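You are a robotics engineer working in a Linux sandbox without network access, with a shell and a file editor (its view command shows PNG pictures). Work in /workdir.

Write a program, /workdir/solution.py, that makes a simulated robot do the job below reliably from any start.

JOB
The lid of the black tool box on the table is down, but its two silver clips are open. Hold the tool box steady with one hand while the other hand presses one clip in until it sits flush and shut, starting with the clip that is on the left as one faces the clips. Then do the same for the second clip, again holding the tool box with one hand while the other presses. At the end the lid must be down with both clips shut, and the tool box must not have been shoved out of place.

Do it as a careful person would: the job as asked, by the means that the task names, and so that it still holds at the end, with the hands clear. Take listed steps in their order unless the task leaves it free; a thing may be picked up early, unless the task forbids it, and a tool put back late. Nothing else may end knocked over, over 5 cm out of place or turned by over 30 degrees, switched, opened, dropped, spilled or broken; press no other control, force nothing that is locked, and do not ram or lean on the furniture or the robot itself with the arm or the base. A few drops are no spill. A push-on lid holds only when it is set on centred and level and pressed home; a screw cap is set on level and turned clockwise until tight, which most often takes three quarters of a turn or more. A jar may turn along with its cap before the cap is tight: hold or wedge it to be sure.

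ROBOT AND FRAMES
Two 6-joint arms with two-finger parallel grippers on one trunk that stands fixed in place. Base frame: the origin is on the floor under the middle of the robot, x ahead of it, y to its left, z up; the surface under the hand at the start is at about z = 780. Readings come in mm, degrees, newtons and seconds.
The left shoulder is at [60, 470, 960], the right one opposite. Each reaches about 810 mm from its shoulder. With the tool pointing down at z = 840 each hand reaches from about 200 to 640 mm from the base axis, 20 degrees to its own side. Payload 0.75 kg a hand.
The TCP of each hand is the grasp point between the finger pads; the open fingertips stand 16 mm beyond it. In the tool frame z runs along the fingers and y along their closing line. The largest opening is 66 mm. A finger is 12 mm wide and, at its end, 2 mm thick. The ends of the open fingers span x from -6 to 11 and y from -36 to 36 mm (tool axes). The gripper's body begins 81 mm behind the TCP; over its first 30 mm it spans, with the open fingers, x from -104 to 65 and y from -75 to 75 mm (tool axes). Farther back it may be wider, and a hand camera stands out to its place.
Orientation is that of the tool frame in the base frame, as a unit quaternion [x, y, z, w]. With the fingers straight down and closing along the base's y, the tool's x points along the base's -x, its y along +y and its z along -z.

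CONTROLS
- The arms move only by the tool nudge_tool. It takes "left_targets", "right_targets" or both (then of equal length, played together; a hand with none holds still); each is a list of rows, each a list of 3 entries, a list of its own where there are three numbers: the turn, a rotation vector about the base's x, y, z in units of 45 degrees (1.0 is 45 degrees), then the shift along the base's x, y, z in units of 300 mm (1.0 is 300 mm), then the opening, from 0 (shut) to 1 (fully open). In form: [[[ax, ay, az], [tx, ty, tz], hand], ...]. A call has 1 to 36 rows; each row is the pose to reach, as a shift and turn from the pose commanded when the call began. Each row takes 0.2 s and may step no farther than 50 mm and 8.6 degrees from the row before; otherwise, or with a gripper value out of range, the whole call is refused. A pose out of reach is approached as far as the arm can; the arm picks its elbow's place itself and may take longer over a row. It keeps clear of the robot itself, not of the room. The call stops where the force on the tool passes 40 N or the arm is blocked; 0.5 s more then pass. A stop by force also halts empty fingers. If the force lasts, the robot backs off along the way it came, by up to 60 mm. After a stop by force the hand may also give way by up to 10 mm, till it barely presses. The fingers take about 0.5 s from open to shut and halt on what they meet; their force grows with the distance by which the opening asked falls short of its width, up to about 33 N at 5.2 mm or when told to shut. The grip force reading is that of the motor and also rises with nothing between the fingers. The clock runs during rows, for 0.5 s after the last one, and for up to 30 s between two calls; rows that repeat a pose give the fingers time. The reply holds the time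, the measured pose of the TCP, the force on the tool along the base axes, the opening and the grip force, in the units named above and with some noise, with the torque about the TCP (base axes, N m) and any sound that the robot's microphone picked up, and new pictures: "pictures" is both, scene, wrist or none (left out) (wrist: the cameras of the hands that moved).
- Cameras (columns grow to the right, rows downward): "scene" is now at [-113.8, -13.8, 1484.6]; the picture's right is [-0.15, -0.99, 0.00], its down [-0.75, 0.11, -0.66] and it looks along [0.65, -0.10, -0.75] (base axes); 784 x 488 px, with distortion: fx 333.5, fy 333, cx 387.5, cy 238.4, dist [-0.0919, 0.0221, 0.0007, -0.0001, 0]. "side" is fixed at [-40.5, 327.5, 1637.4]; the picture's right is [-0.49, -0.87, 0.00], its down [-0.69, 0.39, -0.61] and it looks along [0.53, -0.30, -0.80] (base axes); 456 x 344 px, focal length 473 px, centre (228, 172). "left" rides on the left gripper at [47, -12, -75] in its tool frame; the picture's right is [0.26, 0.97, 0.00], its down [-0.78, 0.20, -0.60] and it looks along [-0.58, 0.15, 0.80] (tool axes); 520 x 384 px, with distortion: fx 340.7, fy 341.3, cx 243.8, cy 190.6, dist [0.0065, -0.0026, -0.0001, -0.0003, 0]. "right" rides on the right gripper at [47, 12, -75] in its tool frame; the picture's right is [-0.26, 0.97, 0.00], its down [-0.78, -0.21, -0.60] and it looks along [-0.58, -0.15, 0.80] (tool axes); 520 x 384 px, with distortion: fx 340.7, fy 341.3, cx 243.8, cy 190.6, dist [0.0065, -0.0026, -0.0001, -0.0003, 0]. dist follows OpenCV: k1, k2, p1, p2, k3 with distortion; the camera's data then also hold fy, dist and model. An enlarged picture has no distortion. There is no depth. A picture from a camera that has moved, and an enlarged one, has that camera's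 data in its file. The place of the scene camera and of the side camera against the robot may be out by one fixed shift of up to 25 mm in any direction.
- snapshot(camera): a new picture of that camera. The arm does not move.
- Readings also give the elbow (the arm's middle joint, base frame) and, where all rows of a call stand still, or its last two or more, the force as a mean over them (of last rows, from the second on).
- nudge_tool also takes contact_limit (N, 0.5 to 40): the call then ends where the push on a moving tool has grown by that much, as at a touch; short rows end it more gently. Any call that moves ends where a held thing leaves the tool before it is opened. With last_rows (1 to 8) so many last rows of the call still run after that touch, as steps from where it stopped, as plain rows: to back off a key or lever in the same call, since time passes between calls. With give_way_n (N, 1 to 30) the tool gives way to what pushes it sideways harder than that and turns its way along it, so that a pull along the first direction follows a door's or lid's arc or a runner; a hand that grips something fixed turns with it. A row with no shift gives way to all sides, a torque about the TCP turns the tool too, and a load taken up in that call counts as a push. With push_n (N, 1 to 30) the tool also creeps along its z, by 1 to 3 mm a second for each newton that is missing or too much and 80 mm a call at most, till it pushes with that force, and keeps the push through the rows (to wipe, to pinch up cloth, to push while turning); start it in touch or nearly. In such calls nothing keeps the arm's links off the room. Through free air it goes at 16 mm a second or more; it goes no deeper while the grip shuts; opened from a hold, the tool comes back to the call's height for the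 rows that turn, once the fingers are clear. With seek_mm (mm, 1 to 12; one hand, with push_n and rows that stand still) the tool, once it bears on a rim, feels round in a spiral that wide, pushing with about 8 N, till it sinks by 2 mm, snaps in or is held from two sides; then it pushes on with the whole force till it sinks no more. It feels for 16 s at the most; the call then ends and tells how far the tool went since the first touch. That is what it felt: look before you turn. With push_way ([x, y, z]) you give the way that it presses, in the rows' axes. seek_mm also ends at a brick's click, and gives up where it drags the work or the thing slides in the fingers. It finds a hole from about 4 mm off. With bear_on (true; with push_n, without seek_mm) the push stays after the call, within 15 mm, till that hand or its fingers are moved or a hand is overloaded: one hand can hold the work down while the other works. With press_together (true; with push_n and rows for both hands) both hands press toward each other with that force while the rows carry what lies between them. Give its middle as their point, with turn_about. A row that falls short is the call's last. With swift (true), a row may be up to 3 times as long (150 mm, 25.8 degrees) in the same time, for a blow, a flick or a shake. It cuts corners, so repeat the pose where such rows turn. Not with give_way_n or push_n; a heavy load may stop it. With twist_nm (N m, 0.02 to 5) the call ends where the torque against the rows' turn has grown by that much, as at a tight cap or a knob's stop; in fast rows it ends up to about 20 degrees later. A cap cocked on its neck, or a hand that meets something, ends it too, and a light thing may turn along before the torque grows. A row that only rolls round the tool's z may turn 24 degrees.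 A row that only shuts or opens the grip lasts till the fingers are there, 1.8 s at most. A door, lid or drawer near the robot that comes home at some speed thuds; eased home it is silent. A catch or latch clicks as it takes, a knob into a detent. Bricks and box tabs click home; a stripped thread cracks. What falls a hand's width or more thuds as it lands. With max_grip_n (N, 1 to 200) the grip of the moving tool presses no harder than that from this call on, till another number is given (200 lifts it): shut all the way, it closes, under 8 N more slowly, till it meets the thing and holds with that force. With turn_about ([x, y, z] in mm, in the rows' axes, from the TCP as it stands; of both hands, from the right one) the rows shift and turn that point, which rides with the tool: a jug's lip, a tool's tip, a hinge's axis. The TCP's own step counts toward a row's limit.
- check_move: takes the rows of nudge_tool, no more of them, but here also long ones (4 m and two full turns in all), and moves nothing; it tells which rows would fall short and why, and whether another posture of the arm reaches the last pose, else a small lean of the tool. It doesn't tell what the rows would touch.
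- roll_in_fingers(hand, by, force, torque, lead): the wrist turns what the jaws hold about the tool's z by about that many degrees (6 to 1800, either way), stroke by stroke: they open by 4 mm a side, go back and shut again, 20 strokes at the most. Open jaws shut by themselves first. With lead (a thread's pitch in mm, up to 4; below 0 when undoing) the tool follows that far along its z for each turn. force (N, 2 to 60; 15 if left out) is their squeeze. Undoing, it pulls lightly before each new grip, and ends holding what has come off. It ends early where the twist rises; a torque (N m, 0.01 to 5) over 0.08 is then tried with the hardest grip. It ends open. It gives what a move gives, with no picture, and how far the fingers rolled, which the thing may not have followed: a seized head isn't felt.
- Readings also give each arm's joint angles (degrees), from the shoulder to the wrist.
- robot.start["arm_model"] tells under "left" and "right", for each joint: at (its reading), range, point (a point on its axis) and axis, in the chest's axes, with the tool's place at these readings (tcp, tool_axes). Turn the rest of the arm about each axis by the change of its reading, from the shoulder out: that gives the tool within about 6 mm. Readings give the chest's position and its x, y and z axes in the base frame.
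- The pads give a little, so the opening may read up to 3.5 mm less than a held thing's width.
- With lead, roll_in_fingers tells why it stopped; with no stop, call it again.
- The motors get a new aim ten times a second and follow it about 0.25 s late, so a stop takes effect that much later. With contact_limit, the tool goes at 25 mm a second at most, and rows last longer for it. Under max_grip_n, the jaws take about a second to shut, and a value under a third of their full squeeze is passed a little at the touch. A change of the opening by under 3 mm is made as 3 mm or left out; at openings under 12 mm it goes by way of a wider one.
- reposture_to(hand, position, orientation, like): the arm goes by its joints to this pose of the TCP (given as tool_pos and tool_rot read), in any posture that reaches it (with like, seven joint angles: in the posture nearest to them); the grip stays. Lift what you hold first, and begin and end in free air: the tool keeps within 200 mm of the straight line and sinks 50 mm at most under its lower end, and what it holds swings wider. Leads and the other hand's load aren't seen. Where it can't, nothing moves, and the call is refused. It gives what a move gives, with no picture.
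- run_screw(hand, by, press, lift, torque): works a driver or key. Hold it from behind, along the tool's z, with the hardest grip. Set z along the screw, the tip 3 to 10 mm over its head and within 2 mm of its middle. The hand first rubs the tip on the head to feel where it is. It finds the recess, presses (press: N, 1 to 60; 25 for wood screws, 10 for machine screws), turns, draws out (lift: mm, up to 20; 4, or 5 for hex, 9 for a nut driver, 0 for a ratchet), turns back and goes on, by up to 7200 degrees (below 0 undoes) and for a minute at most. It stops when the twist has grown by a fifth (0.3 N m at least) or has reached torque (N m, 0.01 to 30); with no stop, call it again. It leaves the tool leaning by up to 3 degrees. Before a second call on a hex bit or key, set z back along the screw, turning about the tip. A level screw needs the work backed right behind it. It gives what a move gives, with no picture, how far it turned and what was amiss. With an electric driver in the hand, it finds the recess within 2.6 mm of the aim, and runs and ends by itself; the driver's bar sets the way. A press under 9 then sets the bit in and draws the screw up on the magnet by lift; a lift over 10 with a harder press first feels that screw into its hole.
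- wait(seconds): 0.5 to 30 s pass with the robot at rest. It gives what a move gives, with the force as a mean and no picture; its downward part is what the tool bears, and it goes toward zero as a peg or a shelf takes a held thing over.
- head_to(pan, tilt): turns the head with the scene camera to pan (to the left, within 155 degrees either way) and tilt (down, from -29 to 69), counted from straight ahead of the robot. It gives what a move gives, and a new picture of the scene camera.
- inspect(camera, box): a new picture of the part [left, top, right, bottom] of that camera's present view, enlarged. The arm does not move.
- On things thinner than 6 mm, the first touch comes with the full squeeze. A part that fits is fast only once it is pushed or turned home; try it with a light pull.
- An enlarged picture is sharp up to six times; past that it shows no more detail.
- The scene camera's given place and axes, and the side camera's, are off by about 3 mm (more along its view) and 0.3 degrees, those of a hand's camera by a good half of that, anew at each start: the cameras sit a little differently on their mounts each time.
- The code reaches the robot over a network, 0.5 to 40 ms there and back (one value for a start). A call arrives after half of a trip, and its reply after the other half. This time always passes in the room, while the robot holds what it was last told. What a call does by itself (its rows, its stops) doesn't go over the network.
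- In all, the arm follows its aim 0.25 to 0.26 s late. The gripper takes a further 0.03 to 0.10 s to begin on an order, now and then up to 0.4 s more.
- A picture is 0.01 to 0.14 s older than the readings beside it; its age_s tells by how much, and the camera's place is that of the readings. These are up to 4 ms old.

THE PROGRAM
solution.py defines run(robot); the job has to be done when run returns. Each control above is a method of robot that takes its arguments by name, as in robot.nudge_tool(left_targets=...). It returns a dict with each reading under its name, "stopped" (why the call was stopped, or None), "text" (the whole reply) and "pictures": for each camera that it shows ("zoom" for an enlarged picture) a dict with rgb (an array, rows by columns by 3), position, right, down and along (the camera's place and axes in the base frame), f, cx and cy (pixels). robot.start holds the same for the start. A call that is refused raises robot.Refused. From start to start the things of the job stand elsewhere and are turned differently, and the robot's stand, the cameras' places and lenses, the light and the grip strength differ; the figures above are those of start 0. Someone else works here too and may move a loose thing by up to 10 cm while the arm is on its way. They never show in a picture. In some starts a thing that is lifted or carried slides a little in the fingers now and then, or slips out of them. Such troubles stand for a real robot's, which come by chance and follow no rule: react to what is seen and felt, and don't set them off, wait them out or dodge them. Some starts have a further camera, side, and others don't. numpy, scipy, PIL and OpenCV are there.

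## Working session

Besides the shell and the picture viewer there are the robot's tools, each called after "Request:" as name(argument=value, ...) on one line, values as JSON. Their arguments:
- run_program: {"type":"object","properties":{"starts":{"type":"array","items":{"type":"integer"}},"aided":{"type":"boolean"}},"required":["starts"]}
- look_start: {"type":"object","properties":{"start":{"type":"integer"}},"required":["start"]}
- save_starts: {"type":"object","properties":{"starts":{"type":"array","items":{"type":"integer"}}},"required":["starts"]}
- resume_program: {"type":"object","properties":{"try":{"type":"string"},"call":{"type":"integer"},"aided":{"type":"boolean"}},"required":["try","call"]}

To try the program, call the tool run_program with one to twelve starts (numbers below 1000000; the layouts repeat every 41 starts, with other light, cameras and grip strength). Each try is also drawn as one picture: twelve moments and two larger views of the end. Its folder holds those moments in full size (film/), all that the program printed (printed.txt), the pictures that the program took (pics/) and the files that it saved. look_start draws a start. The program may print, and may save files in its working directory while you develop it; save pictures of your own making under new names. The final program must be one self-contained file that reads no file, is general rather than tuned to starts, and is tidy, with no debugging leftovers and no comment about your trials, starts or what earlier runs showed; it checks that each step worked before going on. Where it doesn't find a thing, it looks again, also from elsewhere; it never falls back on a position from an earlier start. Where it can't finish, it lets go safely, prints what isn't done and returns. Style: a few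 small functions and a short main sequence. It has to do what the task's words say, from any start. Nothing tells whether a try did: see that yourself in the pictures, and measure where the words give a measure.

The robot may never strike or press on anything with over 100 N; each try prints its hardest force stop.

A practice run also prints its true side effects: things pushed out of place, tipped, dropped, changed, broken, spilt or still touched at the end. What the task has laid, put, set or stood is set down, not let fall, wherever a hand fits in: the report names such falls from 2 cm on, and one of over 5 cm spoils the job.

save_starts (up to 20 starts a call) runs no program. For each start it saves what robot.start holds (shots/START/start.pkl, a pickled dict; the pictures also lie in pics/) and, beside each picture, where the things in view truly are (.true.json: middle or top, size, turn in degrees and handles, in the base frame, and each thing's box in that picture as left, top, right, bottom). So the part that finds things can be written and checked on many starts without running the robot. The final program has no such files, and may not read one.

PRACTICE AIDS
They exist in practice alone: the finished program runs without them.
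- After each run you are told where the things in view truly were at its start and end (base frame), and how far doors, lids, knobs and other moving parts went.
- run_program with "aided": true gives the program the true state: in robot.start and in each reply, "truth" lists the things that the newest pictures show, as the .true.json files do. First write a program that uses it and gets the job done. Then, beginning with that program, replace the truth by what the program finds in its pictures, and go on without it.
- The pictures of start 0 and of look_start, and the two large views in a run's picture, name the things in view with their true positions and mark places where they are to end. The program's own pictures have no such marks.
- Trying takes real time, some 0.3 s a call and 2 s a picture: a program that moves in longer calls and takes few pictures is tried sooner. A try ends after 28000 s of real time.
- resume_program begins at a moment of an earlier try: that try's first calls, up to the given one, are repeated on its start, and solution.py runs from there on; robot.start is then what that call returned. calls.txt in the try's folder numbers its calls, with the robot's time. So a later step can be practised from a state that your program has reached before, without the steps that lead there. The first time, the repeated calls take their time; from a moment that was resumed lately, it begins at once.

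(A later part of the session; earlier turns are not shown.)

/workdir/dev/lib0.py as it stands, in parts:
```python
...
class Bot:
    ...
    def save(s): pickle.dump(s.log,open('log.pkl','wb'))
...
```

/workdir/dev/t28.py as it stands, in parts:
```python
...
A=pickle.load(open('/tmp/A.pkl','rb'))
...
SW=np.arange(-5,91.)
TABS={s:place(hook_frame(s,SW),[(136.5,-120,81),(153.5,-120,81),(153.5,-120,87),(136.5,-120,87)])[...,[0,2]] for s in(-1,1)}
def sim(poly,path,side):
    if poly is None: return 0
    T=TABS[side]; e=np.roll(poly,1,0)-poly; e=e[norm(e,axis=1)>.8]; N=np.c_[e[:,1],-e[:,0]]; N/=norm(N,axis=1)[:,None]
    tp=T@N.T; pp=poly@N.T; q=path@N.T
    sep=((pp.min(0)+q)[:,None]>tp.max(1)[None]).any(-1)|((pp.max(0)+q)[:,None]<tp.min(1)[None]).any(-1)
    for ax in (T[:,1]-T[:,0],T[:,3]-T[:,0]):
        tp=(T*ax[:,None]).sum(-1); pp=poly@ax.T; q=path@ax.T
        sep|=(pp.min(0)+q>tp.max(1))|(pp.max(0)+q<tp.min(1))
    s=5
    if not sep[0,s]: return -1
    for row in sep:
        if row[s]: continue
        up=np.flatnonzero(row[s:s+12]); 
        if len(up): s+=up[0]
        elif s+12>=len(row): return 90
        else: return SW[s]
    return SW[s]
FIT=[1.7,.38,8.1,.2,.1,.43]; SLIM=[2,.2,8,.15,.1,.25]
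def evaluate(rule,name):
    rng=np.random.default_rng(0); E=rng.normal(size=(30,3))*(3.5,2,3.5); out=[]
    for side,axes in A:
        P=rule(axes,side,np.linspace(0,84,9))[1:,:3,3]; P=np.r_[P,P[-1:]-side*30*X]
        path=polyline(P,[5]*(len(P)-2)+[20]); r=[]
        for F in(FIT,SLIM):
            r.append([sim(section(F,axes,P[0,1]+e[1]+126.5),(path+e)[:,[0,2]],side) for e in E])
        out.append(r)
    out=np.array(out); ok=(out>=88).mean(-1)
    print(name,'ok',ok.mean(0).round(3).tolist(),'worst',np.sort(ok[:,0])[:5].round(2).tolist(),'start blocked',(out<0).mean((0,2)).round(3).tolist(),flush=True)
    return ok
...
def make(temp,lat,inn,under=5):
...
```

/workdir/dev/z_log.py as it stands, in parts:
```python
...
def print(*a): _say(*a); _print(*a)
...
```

```bash
cd /workdir/runs/019_start24; ls; python - <<'E'
from PIL import Image
import numpy as np
ims=[Image.open(f'{n}.png').convert('RGB') for n in 'abd']
ims=[Image.fromarray((255*(np.asarray(i)/255)**.55).astype('uint8')).resize((int(i.width*480/i.height),480)) for i in ims]
o=Image.new('RGB',(sum(i.width for i in ims),480)); x=0
for i in ims: o.paste(i,(x,0)); x+=i.width
o.save('/workdir/pics/m.png')
E
```

```text
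a.png
b.png
c.png
calls.txt
d.png
film
film.png
pics
printed.txt
solution.py
```

View /workdir/pics/m.png

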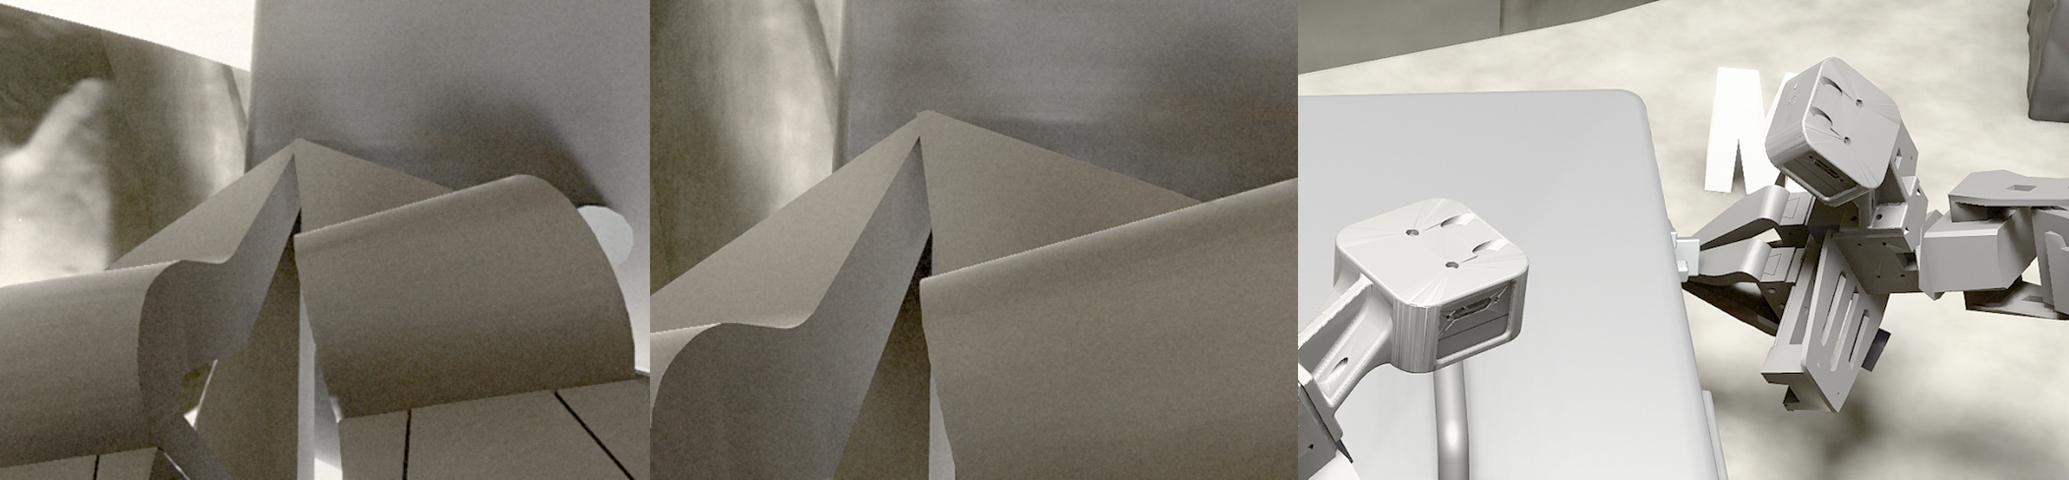

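```bash
cd /workdir/dev; python - <<'E'
s=open('t28.py').read()
old=s[s.index("def sim("):s.index("FIT=")]
new='''def sim(poly,path,side):
    if poly is None: return 0
    T=TABS[side]; e=np.roll(poly,1,0)-poly; e=e[norm(e,axis=1)>.8]; N=np.c_[e[:,1],-e[:,0]]; N/=norm(N,axis=1)[:,None]; N=np.r_[N,-N]
    # gap along each axis that points from the finger to the tab
    G=(T@N.T).min(1)[None]-((poly@N.T).max(0)+path@N.T)[:,None]
    AX=[k*a/norm(a,axis=1)[:,None] for a in (T[:,1]-T[:,0],T[:,3]-T[:,0]) for k in(1,-1)]
    G=np.concatenate([G]+[((T*ax[:,None]).sum(-1).min(1)-((poly@ax.T).max(0)+path@ax.T))[...,None] for ax in AX],-1)
    sep=G.max(-1)>0; s=5; bad=0
    if not sep[0,s]: return -1
    for i,row in enumerate(sep):
        if row[s]: continue
        up=np.flatnonzero(row[s:s+12]); 
        if len(up): s+=up[0]
        elif s+12>=len(row): return 90
        else: return -2
        k=G[i,s].argmax(); n=N[k] if k<len(N) else AX[k-len(N)][s]
        c=T[s][(T[s]@n).argmin()]-(side*110,98); t=side*np.array([-c[1],c[0]])/norm(c)
        if k!=len(N)+2 and n@t<.66:
            bad+=1
            if bad>1: return -2
    return SW[s]
'''
s=s.replace(old,new).replace("'start blocked',(out<0).mean((0,2)).round(3).tolist()","'blocked',(out==-1).mean((0,2)).round(3).tolist(),'jam',(out==-2).mean((0,2)).round(3).tolist()").replace("*(3.5,2,3.5)","*(3,2,3)").replace("size=(30,3)","size=(24,3)")
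open('t28.py','w').write(s)
E
cat > t29.py <<'E'
from t28 import *
for a in((10,0,4.5,9),(10,0,2,9),(10,0,0,9),(2.5,.8,0,9),(2.5,.8,2,9),(2.5,.8,4,9),(2.5,0,2,9),(2.5,0,4,9),(4,0,2,9),(4,0,3.5,9),(4,.3,2,9)): evaluate(make(*a),a)
E
time python t29.py
```

```text
(10, 0, 4.5, 9) ok [0.811, 0.875] worst [0.0, 0.25, 0.38, 0.42, 0.46] blocked [0.009, 0.0] jam [0.181, 0.082]
(10, 0, 2, 9) ok [0.722, 0.786] worst [0.0, 0.29, 0.29, 0.33, 0.38] blocked [0.009, 0.0] jam [0.268, 0.128]
(10, 0, 0, 9) ok [0.625, 0.701] worst [0.12, 0.21, 0.29, 0.29, 0.29] blocked [0.008, 0.0] jam [0.36, 0.174]
(2.5, 0.8, 0, 9) ok [0.509, 0.536] worst [0.0, 0.25, 0.29, 0.29, 0.33] blocked [0.007, 0.0] jam [0.462, 0.311]
(2.5, 0.8, 2, 9) ok [0.606, 0.638] worst [0.0, 0.25, 0.25, 0.25, 0.29] blocked [0.008, 0.0] jam [0.38, 0.271]
(2.5, 0.8, 4, 9) ok [0.684, 0.758] worst [0.0, 0.12, 0.21, 0.25, 0.33] blocked [0.009, 0.0] jam [0.307, 0.196]
(2.5, 0, 2, 9) ok [0.925, 0.85] worst [0.33, 0.75, 0.79, 0.83, 0.83] blocked [0.018, 0.0] jam [0.056, 0.048]
(2.5, 0, 4, 9) ok [0.935, 0.856] worst [0.5, 0.71, 0.79, 0.79, 0.79] blocked [0.016, 0.0] jam [0.047, 0.043]
(4, 0, 2, 9) ok [0.857, 0.846] worst [0.21, 0.62, 0.71, 0.71, 0.71] blocked [0.01, 0.0] jam [0.132, 0.081]
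(4, 0, 3.5, 9) ok [0.911, 0.894] worst [0.33, 0.71, 0.79, 0.79, 0.79] blocked [0.012, 0.0] jam [0.076, 0.052]
(4, 0.3, 2, 9) ok [0.732, 0.771] worst [0.04, 0.42, 0.46, 0.5, 0.54] blocked [0.009, 0.0] jam [0.258, 0.154]
real	1m1.043s
user	1m1.089s
sys	0m0.088s
```

```bash
cd /workdir/dev; cat > t29.py <<'E'
from t28 import *
for a in((1.5,0,3,9),(2,0,3,9),(2.5,0,3,9),(3,0,3,9),(3,0,4.5,9),(2,0,1.5,9),(3,-.15,3,9)): ok=evaluate(make(*a),a)
ok=evaluate(make(2.5,0,3,9),'')
for i in np.argsort(ok.mean(1))[np.r_[:14,-8:0]]:
    s,ax=A[i]; m=np.diag([s,1,1]); print(ok[i].round(2).tolist(),'z',m@ax[:,2]*10,'x',m@ax[:,0]*10)
E
time python t29.py
```

```text
(1.5, 0, 3, 9) ok [0.928, 0.784] worst [0.5, 0.67, 0.79, 0.79, 0.79] blocked [0.023, 0.0] jam [0.043, 0.057]
(2, 0, 3, 9) ok [0.934, 0.83] worst [0.46, 0.71, 0.79, 0.79, 0.83] blocked [0.021, 0.0] jam [0.043, 0.045]
(2.5, 0, 3, 9) ok [0.937, 0.859] worst [0.46, 0.71, 0.83, 0.83, 0.83] blocked [0.018, 0.0] jam [0.045, 0.043]
(3, 0, 3, 9) ok [0.929, 0.873] worst [0.38, 0.75, 0.79, 0.83, 0.83] blocked [0.014, 0.0] jam [0.057, 0.045]
(3, 0, 4.5, 9) ok [0.93, 0.88] worst [0.5, 0.62, 0.75, 0.75, 0.79] blocked [0.016, 0.0] jam [0.053, 0.04]
(2, 0, 1.5, 9) ok [0.928, 0.825] worst [0.33, 0.75, 0.79, 0.83, 0.83] blocked [0.022, 0.0] jam [0.047, 0.051]
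(3, -0.15, 3, 9) ok [0.939, 0.843] worst [0.58, 0.71, 0.79, 0.83, 0.83] blocked [0.02, 0.0] jam [0.04, 0.06]
 ok [0.937, 0.859] worst [0.46, 0.71, 0.83, 0.83, 0.83] blocked [0.018, 0.0] jam [0.045, 0.043]
[0.71, 0.0] z [ 6.   6.9 -4.1] x [ 0.1 -5.1 -8.6]
[0.83, 0.0] z [ 5.7  6.5 -5. ] x [-0.6 -5.8 -8.1]
[0.83, 0.04] z [ 5.6  7.2 -4.1] x [-2.5 -3.2 -9.1]
[0.46, 0.58] z [-8.3  3.9 -4.1] x [-4.9 -8.5  1.9]
[0.96, 0.21] z [ 4.7  7.8 -4.1] x [ 8.8 -4.5  1.6]
[0.96, 0.21] z [ 4.7  7.8 -4.1] x [ 1.  -5.  -8.6]
[0.96, 0.21] z [ 4.9  7.7 -4.1] x [ 0.8 -5.  -8.6]
[0.83, 0.46] z [ 6.   6.8 -4.3] x [-5.9  0.1 -8.1]
[0.96, 0.42] z [ 3.3  8.  -5. ] x [ 9.4 -3.   1.3]
[0.96, 0.46] z [ 3.4  8.1 -4.9] x [ 9.4 -3.1  1.3]
[1.0, 0.42] z [ 4.3  8.1 -4.1] x [ 1.2 -5.  -8.6]
[0.96, 0.5] z [ 3.3  8.1 -4.9] x [ 9.4 -3.   1.3]
[0.96, 0.58] z [ 3.2  8.1 -5. ] x [ 9.5 -3.   1.3]
[0.83, 0.75] z [ 5.1  7.5 -4.3] x [-8.5  5.  -1.4]
[1.0, 1.0] z [-1.2  9.  -4.1] x [ 9.8  0.5 -1.7]
[1.0, 1.0] z [-7.9  4.5 -4.2] x [ 1.7 -4.9 -8.5]
[1.0, 1.0] z [-7.7  4.8 -4.2] x [ 1.2 -5.4 -8.3]
[1.0, 1.0] z [-8.7  3.8 -3.1] x [ 2.7 -1.5 -9.5]
[1.0, 1.0] z [-7.6  4.9 -4.2] x [ 1.5 -5.  -8.5]
[1.0, 1.0] z [-8.   4.5 -4.1] x [ 1.6 -5.  -8.5]
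[1.0, 1.0] z [-7.7  4.9 -4.1] x [ 1.4 -5.  -8.6]
[1.0, 1.0] z [-7.9  4.5 -4.2] x [ 1.7 -4.9 -8.5]
real	0m42.958s
user	0m43.110s
sys	0m0.036s
```

```bash
cd /workdir/dev; ls -la; wc -l p*.py z_log.py; cat p1_geom.py p2_vis.py
```

```text
total 292
drwxr-xr-x 2 agent agent  4096 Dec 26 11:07 .
drwxr-xr-x 8 agent agent  4096 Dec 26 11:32 ..
-rw-r--r-- 1 agent agent  3126 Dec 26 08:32 ba.py
-rw-r--r-- 1 agent agent  1750 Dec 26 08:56 calib.pkl
-rw-r--r-- 1 agent agent  5444 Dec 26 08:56 calib.py
-rw-r--r-- 1 agent agent  1486 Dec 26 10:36 dv.py
-rw-r--r-- 1 agent agent   795 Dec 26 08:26 e1.py
-rw-r--r-- 1 agent agent   685 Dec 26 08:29 e2.py
-rw-r--r-- 1 agent agent   777 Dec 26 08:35 e3.py
-rw-r--r-- 1 agent agent  1308 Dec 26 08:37 e4.py
-rw-r--r-- 1 agent agent  1584 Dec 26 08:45 e5.py
-rw-r--r-- 1 agent agent   981 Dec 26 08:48 e6.py
-rw-r--r-- 1 agent agent  1259 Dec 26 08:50 e7.py
-rw-r--r-- 1 agent agent  1891 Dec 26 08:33 feas.py
-rw-r--r-- 1 agent agent   889 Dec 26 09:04 feas2.py
-rw-r--r-- 1 agent agent  1577 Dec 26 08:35 kin.py
-rw-r--r-- 1 agent agent  2140 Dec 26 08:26 lib0.py
-rw-r--r-- 1 agent agent  1750 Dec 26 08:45 lib1.py
-rwxr-xr-x 1 agent agent    64 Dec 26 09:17 mk.sh
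-rw-r--r-- 1 agent agent  2852 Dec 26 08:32 model0.py
-rw-r--r-- 1 agent agent   702 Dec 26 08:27 mont.py
-rw-r--r-- 1 agent agent   952 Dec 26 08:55 ov.py
-rw-r--r-- 1 agent agent  9405 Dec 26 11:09 p1_geom.py
-rw-r--r-- 1 agent agent 12587 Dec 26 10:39 p2_vis.py
-rw-r--r-- 1 agent agent 11237 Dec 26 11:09 p3_plan.py
-rw-r--r-- 1 agent agent  7106 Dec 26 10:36 p4_robot.py
-rw-r--r-- 1 agent agent  8953 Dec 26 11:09 p5_job.py
-rw-r--r-- 1 agent agent   999 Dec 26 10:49 sm.py
-rw-r--r-- 1 agent agent   467 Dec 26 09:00 t1.py
-rw-r--r-- 1 agent agent   612 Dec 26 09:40 t10.py
-rw-r--r-- 1 agent agent  1461 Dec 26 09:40 t11.py
-rw-r--r-- 1 agent agent   728 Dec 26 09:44 t12.py
-rw-r--r-- 1 agent agent   192 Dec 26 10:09 t13.py
-rw-r--r-- 1 agent agent   936 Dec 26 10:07 t14.py
-rw-r--r-- 1 agent agent  1763 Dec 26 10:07 t15.py
-rw-r--r-- 1 agent agent  1023 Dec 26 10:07 t16.py
-rw-r--r-- 1 agent agent   559 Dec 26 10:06 t17.py
-rw-r--r-- 1 agent agent  1030 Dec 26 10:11 t18.py
-rw-r--r-- 1 agent agent   907 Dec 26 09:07 t2.py
-rw-r--r-- 1 agent agent   776 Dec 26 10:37 t20.py
-rw-r--r-- 1 agent agent  1222 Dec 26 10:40 t21.py
-rw-r--r-- 1 agent agent   608 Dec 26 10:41 t22.py
-rw-r--r-- 1 agent agent  1772 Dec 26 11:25 t23.py
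-rw-r--r-- 1 agent agent   991 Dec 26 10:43 t24.py
-rw-r--r-- 1 agent agent  2146 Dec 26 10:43 t25.py
-rw-r--r-- 1 agent agent  1482 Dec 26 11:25 t26.py
-rw-r--r-- 1 agent agent   303 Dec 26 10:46 t27.py
-rw-r--r-- 1 agent agent  3971 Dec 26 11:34 t28.py
-rw-r--r-- 1 agent agent   316 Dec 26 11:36 t29.py
-rw-r--r-- 1 agent agent   550 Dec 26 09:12 t3.py
-rw-r--r-- 1 agent agent   393 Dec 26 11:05 t30.py
-rw-r--r-- 1 agent agent   858 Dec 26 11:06 t31.py
-rw-r--r-- 1 agent agent   586 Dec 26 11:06 t32.py
-rw-r--r-- 1 agent agent   379 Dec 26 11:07 t33.py
-rw-r--r-- 1 agent agent   395 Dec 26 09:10 t4.py
-rw-r--r-- 1 agent agent   712 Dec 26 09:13 t5.py
-rw-r--r-- 1 agent agent   842 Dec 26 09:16 t6.py
-rw-r--r-- 1 agent agent   551 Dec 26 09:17 t7.py
-rw-r--r-- 1 agent agent  1008 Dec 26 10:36 t8.py
-rw-r--r-- 1 agent agent   555 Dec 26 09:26 t9.py
-rw-r--r-- 1 agent agent  2880 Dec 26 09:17 x1.py
-rw-r--r-- 1 agent agent  2233 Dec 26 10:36 z_log.py
  199 p1_geom.py
  243 p2_vis.py
  190 p3_plan.py
  147 p4_robot.py
  209 p5_job.py
   46 z_log.py
 1034 total
"""Shut the tool box's two clips, the left one first, while the other hand holds the box down.

Each clip is a hook that swings in the plane of the front face, up and over a pin on the lid.
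Poses are 4 x 4 matrices in mm. A hand's pose is that of its fingertips. The box frame stands on
the table under the box's middle: x to the right as one faces the clips, y to the back, z up.
"""
from collections import namedtuple
from contextlib import suppress
from functools import lru_cache
from itertools import dropwhile, product

import cv2
import numpy as np
from numpy.linalg import inv, norm
from scipy.ndimage import distance_transform_edt
from scipy.spatial import cKDTree
from scipy.spatial.transform import Rotation

X, Y, Z = np.eye(3)
RANDOM = np.random.default_rng(0)

# The tool box. Parts are blocks (lowest corner, highest corner); those of a clip are the right one's, open.
TABLE_Z = 780.0
HALF_LENGTH, HALF_DEPTH, HEIGHT, SEAM, ROUNDING = 200.0, 104.5, 180.0, 124.0, 12.0
HANDLE_Z, HANDLE_RADIUS = 199.0, 6.0
LIFT_TAB = ([-34.5, -117.5, 126], [34.5, -104.5, 133.5])
HINGE = ([90, 104.5, 118], [130, 110.5, 124])
PIN = ([106.5, -116.5, 134.5], [113.5, -104.5, 141.5])
PIVOT = np.array([110.0, -110.0, 98.0])
HOOK = (([104.5, -113, 81], [115.5, -107, 103.5]),      # root
        ([115.5, -113, 81], [155.5, -107, 87]),         # bar
        ([155.5, -113, 81], [162.5, -107, 104.5]),      # beak
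        ([136.5, -126.5, 81], [153.5, -113, 87]))       # thumb tab
TAB_UNDERSIDE, TAB_WIDTH, TAB_DEPTH = np.array([145.0, -113.0, 81.0]), 17.0, 13.5
CLIP_MIDDLE = np.array([132.0, -112.0, 112.0])
SIDES = {"left": -1, "right": 1}
OPEN, SHUT = 0.0, 90.0                                  # degrees that a hook has swung up

# The robot.
SHOULDER = {"left": np.array([60.0, 470.0, 960.0]), "right": np.array([60.0, -470.0, 960.0])}
OTHER = {"left": "right", "right": "left"}
UPPER_ARM, FOREARM, HAND, TIP_BEYOND_TCP, JAW = 305.9, 300.0, 215.7, 16.0, 66.0
CAMERA = np.array([47.0, 0.0, -91.0])                   # a hand's camera, from the fingertips
FINGERS_END = np.array([[-1.7, -0.5, 0], [8.1, 0.5, 0]])            # two corners of the shut fingers' end
FINGERS_TAPER = np.array([[-0.38, -0.42, -1], [0.2, 0.42, -1]])     # and the way that their edges run from there
JOINT_RANGE = np.array([[-90, -80, 0, -160, 22, -160], [90, 75, 145, 160, 115, 160]])
JOINT_LAG = np.array([0.15, 1.05, 0.4, 0, 0, 0])        # degrees that friction keeps a joint behind its command
REACH = 574.0                                           # shoulder to wrist; a straighter arm reads friction as a blow
PLATFORM = ([-400, -650, 0], [190, 650, 840])

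# The work.
GOOD_FIT, CLIP_FIT = 0.36, 0.3                          # share of an outline that a picture must bear out
HOVER = 55.0                                            # the holding hand over the lid, before it bears down
HOLD_FORCE = 12.0
PRESSES = ((7, 1.5, 3.5), (11, 3, 6.5), (15, 3, 8))     # newtons, mm deeper in, degrees that a hook may seem short
GRIP_OPENING = 34.0
TWIST, SLACK, TURN_PER_MM = 14.0, 4.5, 0.25             # a box dragged by a twisting hand turns as it slides

Plan = namedtuple("Plan", "cost presser entry view hold")                  # poses in the box frame


class Trouble(Exception):
    """A step did not work out."""


# ---------------------------------------------------------------- poses and shapes

def pose(position=(0, 0, 0), axes=np.eye(3)):
    position, axes = np.asarray(position, float), np.asarray(axes, float)
    out = np.zeros(np.broadcast_shapes(position.shape[:-1], axes.shape[:-2]) + (4, 4))
    out[..., :3, :3], out[..., :3, 3], out[..., 3, 3] = axes, position, 1
    return out


def turn(degrees):
    """The rotation matrices of rotation vectors."""
    degrees = np.asarray(degrees, float)
    return Rotation.from_rotvec(degrees.reshape(-1, 3), degrees=True).as_matrix().reshape(degrees.shape + (3,))


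def about(axis, degrees):
    return turn(np.multiply.outer(degrees, axis))


def place(poses, points):
    return np.asarray(points, float) @ np.swapaxes(poses[..., :3, :3], -1, -2) + poses[..., None, :3, 3]


def moved(poses, shift=(0, 0, 0), degrees=(0, 0, 0)):
    """Poses shifted, and turned about their own origins, along the outer axes."""
    return pose(poses[..., :3, 3] + shift, turn(degrees) @ poses[..., :3, :3])


def change(start, end):
    """The shift and the turn for which moved(start, ...) is end."""
    spin = end[..., :3, :3] @ np.swapaxes(start[..., :3, :3], -1, -2)
    degrees = Rotation.from_matrix(spin.reshape(-1, 3, 3)).as_rotvec(degrees=True)
    return end[..., :3, 3] - start[..., :3, 3], degrees.reshape(spin.shape[:-1])


def line(start, end, step):
    """Poses from start to end, at most `step` mm and 5 degrees apart."""
    shift, degrees = change(start, end)
    parts = np.linspace(0, 1, 2 + int(max(norm(shift) / step, norm(degrees) / 5)))[:, None]
    return moved(start, parts * shift, parts * degrees)


def polyline(corners, counts):
    """Rows that go evenly from each corner to the next in so many steps."""
    legs = [np.linspace(corners[..., i, :], corners[..., i + 1, :], count, endpoint=False, axis=-2)
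            for i, count in enumerate(counts)]
    return np.concatenate(legs + [corners[..., -1:, :]], -2)


def mirror(side):
    return np.diag([side, 1.0, 1.0, 1.0])


def hook_frame(side, swing):
    """Takes the parts of the open right hook to the hook of that side, swung up by so much."""
    return mirror(side) @ pose(PIVOT, about(-Y, swing)) @ pose(-PIVOT)


def skin(block, step):
    """Points all over a block's faces."""
    low, high = np.array(block, float)
    grid = np.array(list(product(*[np.linspace(a, b, int((b - a) / step) + 2) for a, b in zip(low, high)])))
    return grid[((grid == low) | (grid == high)).any(1)]


@lru_cache
def hand_parts(opening):
    """The convex parts of a hand, amply sized, each as points on its faces, in the frame of the fingertips."""
    parts = []
    for side in (-1, 1):
        sections = [(depth, min(6 + 0.36 * depth, 28), min(2 + 0.4 * depth, 24)) for depth in range(0, 86, 12)]
        parts.append(np.array([(x, side * (opening / 2 + y), -depth) for depth, wide, thick in sections
                               for x in (-wide, 0, wide) for y in (0, thick)]))
    blocks = (([-31, -75, -112], [30, 75, -85]), ([30, -22, -104], [65, 22, -80]),
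              ([-108, -24, -152], [12, 24, -110]), ([-25, -30, -235], [25, 30, -150]))
    return parts + [skin(block, 24) for block in blocks]


def block_gap(points, block, rounding=0.0):
    low, high = np.array(block, float)
    out = np.abs(points - (low + high) / 2) - (high - low) / 2 + rounding
    return norm(np.maximum(out, 0), axis=-1) + np.minimum(out.max(-1), 0) - rounding


def box_gap(points):
    """How far points in the box frame are from the box and from a layer of air on the table."""
    shell = block_gap(points, ([-HALF_LENGTH, -HALF_DEPTH, -50], [HALF_LENGTH, HALF_DEPTH, HEIGHT]), ROUNDING)
    handle = block_gap(points, ([-77, -HANDLE_RADIUS, 0], [77, HANDLE_RADIUS, HANDLE_Z + HANDLE_RADIUS]))
    return np.minimum.reduce([shell, handle, points[..., 2] - 8])


# ---------------------------------------------------------------- arm kinematics

PARK = {hand: pose((240, 430 * np.sign(at[1]), 1154), about(Y, 180)) for hand, at in SHOULDER.items()}


def forward(hand, joints):
    """The fingertips' pose, the elbow and the wrist.

    Joints: heading, upper arm from upright, elbow bend, forearm roll, wrist bend, hand roll.
    """
    heading, lean, bend, roll, pitch, spin = np.moveaxis(joints, -1, 0)
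    upper = about(Z, heading) @ about(Y, lean)
    fore = upper @ about(Y, bend)
    axes = fore @ about(Z, roll) @ about(Y, pitch) @ about(Z, spin)
    elbow = SHOULDER[hand] + UPPER_ARM * upper[..., 2]
    wrist = elbow + FOREARM * fore[..., 2]
    return pose(wrist + HAND * axes[..., 2], axes), elbow, wrist


def inverse(hand, poses):
    """The joints for fingertip poses, and how far the wrist then is from the shoulder."""
    wrist = poses[..., :3, 3] - HAND * poses[..., :3, 2] - SHOULDER[hand]
    reach = norm(wrist, axis=-1)
    bend = np.arccos(np.clip((reach ** 2 - UPPER_ARM ** 2 - FOREARM ** 2) / (2 * UPPER_ARM * FOREARM), -1, 1))
    lean = np.arccos(wrist[..., 2] / reach) - np.arctan2(FOREARM * np.sin(bend), UPPER_ARM + FOREARM * np.cos(bend))
    heading, lean, bend = np.degrees([np.arctan2(wrist[..., 1], wrist[..., 0]), lean, bend])
    rest = np.swapaxes(about(Z, heading) @ about(Y, lean + bend), -1, -2) @ poses[..., :3, :3]
    angles = np.degrees([np.arctan2(rest[..., 1, 2], rest[..., 0, 2]), np.arccos(np.clip(rest[..., 2, 2], -1, 1)),
                         np.arctan2(rest[..., 2, 1], -rest[..., 2, 0])])
    return np.stack([heading, lean, bend, *angles], -1), reach


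def arm_parts(hand, tips, opening):
    """The convex parts of a whole arm in the base frame, each as points on its faces."""
    _, elbow, wrist = forward(hand, inverse(hand, tips)[0])
    ball = 34 * np.r_[np.eye(3), -np.eye(3)]
    links = [(np.linspace(start, end, 8, axis=-2)[..., None, :] + ball).reshape(elbow.shape[:-1] + (48, 3))
             for start, end in ((SHOULDER[hand], elbow), (elbow, wrist))]
    return [place(tips, part) for part in hand_parts(opening)] + links


def arm_points(hand, tips, opening):
    return np.concatenate(arm_parts(hand, tips, opening), -2)

# ---------------------------------------------------------------- finding the box in a picture

def outline_of_rod(start, end, radius, eye, facing=()):
    """The lines where sight grazes a rod; of a rounded edge, those on the quarter that `facing` spans."""
    start, end = np.array(start, float), np.array(end, float)
    along = (end - start) / norm(end - start)
    toward = eye - start - along * ((eye - start) @ along)
    sine = min(radius / norm(toward), 1)
    toward /= norm(toward)
    outs = [toward * sine + side * np.cross(along, toward) * np.sqrt(1 - sine ** 2) for side in (-1, 1)]
    return [(start + radius * out, end + radius * out) for out in outs if all(out @ way >= 0 for way in facing)]


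def outline_of_block(block, frame, eye):
    """The edges between a block's seen and unseen faces."""
    ends = np.array(block, float)
    eye = place(inv(frame), [eye])[0]
    seen = np.array([eye < ends[0], eye > ends[1]])
    lines = []
    for axis, i, j in product(range(3), (0, 1), (0, 1)):
        a, b = (axis + 1) % 3, (axis + 2) % 3
        if seen[i, a] != seen[j, b]:
            line = ends.copy()
            line[:, a], line[:, b] = ends[i, a], ends[j, b]
            lines.append(place(frame, line))
    return lines


def outline_of_shell(eye):
    a, b, c = HALF_LENGTH - ROUNDING, HALF_DEPTH - ROUNDING, HEIGHT - ROUNDING
    lines = outline_of_rod([-56, 0, HANDLE_Z], [56, 0, HANDLE_Z], HANDLE_RADIUS, eye) if eye[2] > HEIGHT else []
    for s in (-1, 1):
        lines += outline_of_rod([-a, s * b, c], [a, s * b, c], ROUNDING, eye, (s * Y, Z))
        lines += outline_of_rod([s * a, -b, c], [s * a, b, c], ROUNDING, eye, (s * X, Z))
        for t in (-1, 1):
            lines += outline_of_rod([s * a, t * b, 15], [s * a, t * b, c], ROUNDING, eye, (s * X, t * Y))
        if eye[2] > HEIGHT:
            lines += outline_of_rod([s * 60, 0, HANDLE_Z - 3], [s * 69, 0, HEIGHT], HANDLE_RADIUS, eye)
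        for height in (SEAM, 3):
            if s * eye[1] > HALF_DEPTH + 20:
                lines.append(([-a, s * HALF_DEPTH, height], [a, s * HALF_DEPTH, height]))
            if s * eye[0] > HALF_LENGTH + 20:
                lines.append(([s * HALF_LENGTH, -b, height], [s * HALF_LENGTH, b, height]))
    return lines


def hidden_by(block, frame, points, eye):
    low, high = np.array(block, float)
    points, eye = place(inv(frame), points), place(inv(frame), [eye])
    with np.errstate(divide="ignore", invalid="ignore"):
        crossings = np.sort([(low + 0.3 - points) / (eye - points), (high - 0.3 - points) / (eye - points)], 0)
    return np.maximum(crossings[0].max(1), 0) < np.minimum(crossings[1].min(1), 1)


def sample(lines, step):
    """Points along lines: rows of position and direction."""
    rows = [np.zeros((0, 6))]
    for start, end in np.array(lines, float):
        count = max(round(norm(end - start) / step), 1)
        points = start + np.outer((np.arange(count) + 0.5) / count, end - start)
        rows.append(np.c_[points, np.tile((end - start) / norm(end - start), (count, 1))])
    return np.concatenate(rows)


def hook_blocks(side, swing):
    return [(block, hook_frame(side, swing)) for block in HOOK]


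def edges_of_blocks(blocks, eye, step):
    edges = sample([line for block, frame in blocks for line in outline_of_block(block, frame, eye)], step)
    shell = ([-HALF_LENGTH + 3, -HALF_DEPTH, 0], [HALF_LENGTH - 3, HALF_DEPTH, HEIGHT - 6])
    hidden = [hidden_by(block, frame, edges[:, :3], eye) for block, frame in blocks + [(shell, np.eye(4))]]
    return edges[~np.any(hidden, 0)]


def edges_of_fittings(eye, swings, step):
    blocks = [(LIFT_TAB, np.eye(4))] + [(part, mirror(side)) for part in (PIN, HINGE) for side in (-1, 1)]
    return edges_of_blocks(blocks + [block for hook in swings.items() for block in hook_blocks(*hook)], eye, step)


def whole_box(step, swings=()):
    """Gives what shows of the box from a place in its frame, with the hooks in `swings` (side: degrees)."""
    return lambda eye: np.r_[sample(outline_of_shell(eye), step), edges_of_fittings(eye, dict(swings), step / 3)]


def lid_alone(eye):
    edges = sample(outline_of_shell(eye), 3)
    return edges[edges[:, 2] > HEIGHT - ROUNDING]


class View:
    """A picture's edges, sorted by direction, for matching the box's outline against them."""
    DIRECTIONS = 12

    def __init__(self, picture, in_the_way=()):
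        self.camera = pose(picture["position"], np.c_[picture["right"], picture["down"], picture["along"]])
        self.focal = np.array([picture["f"], picture.get("fy", picture["f"])])
        self.centre = np.array([picture["cx"], picture["cy"]]) - 0.5
        rgb = np.ascontiguousarray(picture["rgb"], np.uint8)
        if "dist" in picture:
            lens = np.array([[self.focal[0], 0, self.centre[0]], [0, self.focal[1], self.centre[1]], [0, 0, 1]])
            rgb = cv2.undistort(rgb, lens, np.array(picture["dist"], float))
        self.rgb = rgb
        self.free = np.pad(np.ones(np.subtract(rgb.shape[:2], 8), np.uint8), 4)
        for part in in_the_way:
            part = place(inv(self.camera), part)
            if (part[:, 2] > 10).sum() > 2:
                cv2.fillConvexPoly(self.free, cv2.convexHull(self.pixels(part[part[:, 2] > 10]).astype(np.int32)), 0)
        self.free = cv2.erode(self.free, np.ones((7, 7), np.uint8)).astype(bool)
        self.find_edges()

    def find_edges(self):
        log = np.log(self.rgb.astype(np.float32) + 20)
        grey = log.mean(2, keepdims=True)
        channels = np.dstack([cv2.GaussianBlur(grey, (0, 0), 1.1), 2 * cv2.GaussianBlur(log - grey, (0, 0), 1.6)])
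        dy, dx = np.gradient(channels, axis=(0, 1))
        doubled = ((dx + 1j * dy) ** 2).sum(2)
        strength, across = np.sqrt(np.abs(doubled)), np.angle(doubled) / 2
        floor = max(2.5 * np.median(strength), 0.006)
        slopes = [np.clip(100 * strength / floor * way(across), -3e4, 3e4).astype(np.int16) for way in (np.cos, np.sin)]
        self.edge = (cv2.Canny(*slopes, 90, 150, L2gradient=True) > 0) & self.free
        self.weight = strength / (strength + floor)
        self.nearest = np.array([
            distance_transform_edt(~(self.edge & (np.cos(2 * (across - angle)) > 0.83)), None, False, True)[::-1]
            for angle in np.arange(self.DIRECTIONS) * np.pi / self.DIRECTIONS], np.int16).transpose(0, 2, 3, 1)

    def pixels(self, points):
        return points[..., :2] / np.maximum(points[..., 2:], 1) * self.focal + self.centre

    def window(self, box):
        """The part of the picture around the box: left, top, right, bottom."""
        pixels = self.pixels(place(inv(self.camera) @ box, list(product((-225, 225), (-145, 145), (0, 215)))))
        return np.clip([pixels.min(0), pixels.max(0)], 0, self.free.shape[::-1]).astype(int).ravel().tolist()

    def eye(self, box):
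        return (inv(box) @ self.camera)[:3, 3]

    def match(self, boxes, edges):
        """For each pose and edge point: where it is, its normal, the way to the nearest like edge, and that one's weight."""
        boxes = inv(self.camera) @ boxes
        points = place(boxes, edges[:, :3])
        pixels = self.pixels(points)
        along = self.pixels(place(boxes, edges[:, :3] + edges[:, 3:])) - pixels
        across = np.arctan2(along[..., 0], -along[..., 1])
        column, row = np.moveaxis(np.clip(pixels + 0.5, 0, np.subtract(self.free.shape[::-1], 1)).astype(int), -1, 0)
        found = self.nearest[np.round(across / np.pi * self.DIRECTIONS).astype(int) % self.DIRECTIONS, row, column]
        seen = self.free[row, column] & (points[..., 2] > 40)
        normals = np.stack([np.cos(across), np.sin(across)], -1)
        return points, normals, found - pixels, seen, self.weight[found[..., 1], found[..., 0]]

    def support(self, boxes, edges, tolerance):
        """How much of the edges the picture bears out, and how many of their points are in sight."""
        _, _, miss, seen, weight = self.match(boxes, edges)
        return (seen * weight * np.exp(-(miss ** 2).sum(-1) / (2 * tolerance ** 2))).sum(-1), seen.sum(-1)

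    def share(self, box, edges, tolerance=1.5):
        borne_out, seen = self.support(box, edges, tolerance)
        return borne_out / (seen + 5)

    def score(self, boxes, edges, tolerance):
        borne_out, seen = self.support(boxes, edges, tolerance)
        return borne_out - 0.2 * seen

    def snap(self, boxes, edges, tolerances, guess, spread):
        """Pulls poses onto the picture's edges; `spread` (6 x 6) is how far they may be from the guess."""
        stiffness = inv(spread @ spread.T)
        for tolerance in tolerances:
            points, normals, miss, seen, weight = self.match(boxes, edges)
            depth = np.maximum(points[..., 2:], 40)
            slope = normals * self.focal / depth
            slope = np.concatenate([slope, -(slope * points[..., :2] / depth).sum(-1, keepdims=True)], -1)
            slope = slope @ self.camera[:3, :3].T
            levers = edges[:, :3] @ np.swapaxes(boxes[:, :3, :3], 1, 2)
            rows = np.concatenate([slope, np.radians(np.cross(levers, slope))], -1)
            weight = seen * weight / (1 + (miss ** 2).sum(-1) / tolerance ** 2) ** 2 / (2 * tolerance) ** 2
            weighted = np.swapaxes(rows * weight[..., None], 1, 2)
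            pull = weighted @ (miss * normals).sum(-1, keepdims=True)
            pull += stiffness @ np.concatenate(change(boxes, guess), -1)[..., None]
            step = np.linalg.solve(weighted @ rows + stiffness, pull)[..., 0]
            boxes = moved(boxes, step[:, :3], step[:, 3:])
        return boxes

    def fit(self, guess, spread, outline, tries):
        """The box's pose near a guess, its score, and the share of its outline that the picture bears out."""
        edges = outline(self.eye(guess))
        offsets = RANDOM.normal(size=(tries, 6)) * RANDOM.uniform(0.1, 1.3, (tries, 1)) @ spread.T
        boxes = moved(guess, offsets[:, :3], offsets[:, 3:])
        boxes = boxes[np.argsort(-self.score(boxes, edges[::3], 7))[:tries // 50]]
        for tolerances in ((12, 9, 7, 5, 4, 3, 2, 2), (7, 5, 4, 3, 2, 2)):
            boxes = self.snap(boxes, edges, tolerances, guess, spread)
            box = boxes[np.argmax(self.score(boxes, edges, 1.5))]
            edges = outline(self.eye(box))
            boxes = moved(box, np.outer(np.arange(-48, 49, 4), box[:3, 0]))     # long edges leave this way loose
        box = self.snap(box[None], edges, (3, 3, 2, 2, 1.5, 1.5), guess, spread)[0]
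        return box, self.score(box, edges, 1.5), self.share(box, edges)


def standing(x, y, yaw):
    return pose(np.stack(np.broadcast_arrays(x, y, TABLE_Z), -1), about(Z, yaw))


def upright_spread(mm, degrees, height=8):
    return np.diag([mm, mm, height, 0.2, 0.2, degrees])


def level(box):
    return standing(box[0, 3], box[1, 3], np.degrees(np.arctan2(box[1, 0], box[0, 0])))


def near(box, other, mm, degrees):
    shift, spin = change(box, other)
    return norm(shift) < mm and norm(spin) < degrees


def search_table(view):
    """The best fit of the box anywhere on the table, whichever way it faces."""
    found = []
    for y, yaw in product(range(-375, 451, 75), range(0, 180, 4)):
        edges = sample(outline_of_shell(view.eye(standing(520, y, yaw))), 20)
        boxes = standing(*np.array(list(product(range(280, 780, 11), range(y - 33, y + 34, 11)))).T, yaw)
        scores = view.score(boxes, edges, 3)
        found.append((scores.max(), boxes[scores.argmax()]))
    fits = [view.fit(box, upright_spread(8, 2), whole_box(10), 100) for _, box in sorted(found, key=lambda f: -f[0])[:12]]
    return max(fits, key=lambda fit: fit[1])


def face_the_right_way(view, box, swings):
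    """Of the box and the box turned round, the one whose clips and hinges are where the picture has them."""
    ways = []
    for guess in (box, moved(box, degrees=180 * Z)):
        fitted = view.fit(guess, upright_spread(3, 1), whole_box(8, swings), 200)[0]
        edges = edges_of_fittings(view.eye(fitted), swings, 2)
        ways.append((view.share(fitted, edges[np.abs(edges[:, 3]) < 0.5]), fitted))
    return max(ways, key=lambda way: way[0])[1]


def read_swing(view, box, side):
    """How far a hook has swung up, and the share of its outline that the picture bears out there."""
    swings = np.arange(OPEN - 6, SHUT + 9, 1.5)
    outlines = [edges_of_blocks(hook_blocks(side, swing), view.eye(box), 1.5) for swing in swings]
    best = np.argmax([view.score(box, edges, 2) for edges in outlines])
    return swings[best], view.share(box, outlines[best], 2)
```

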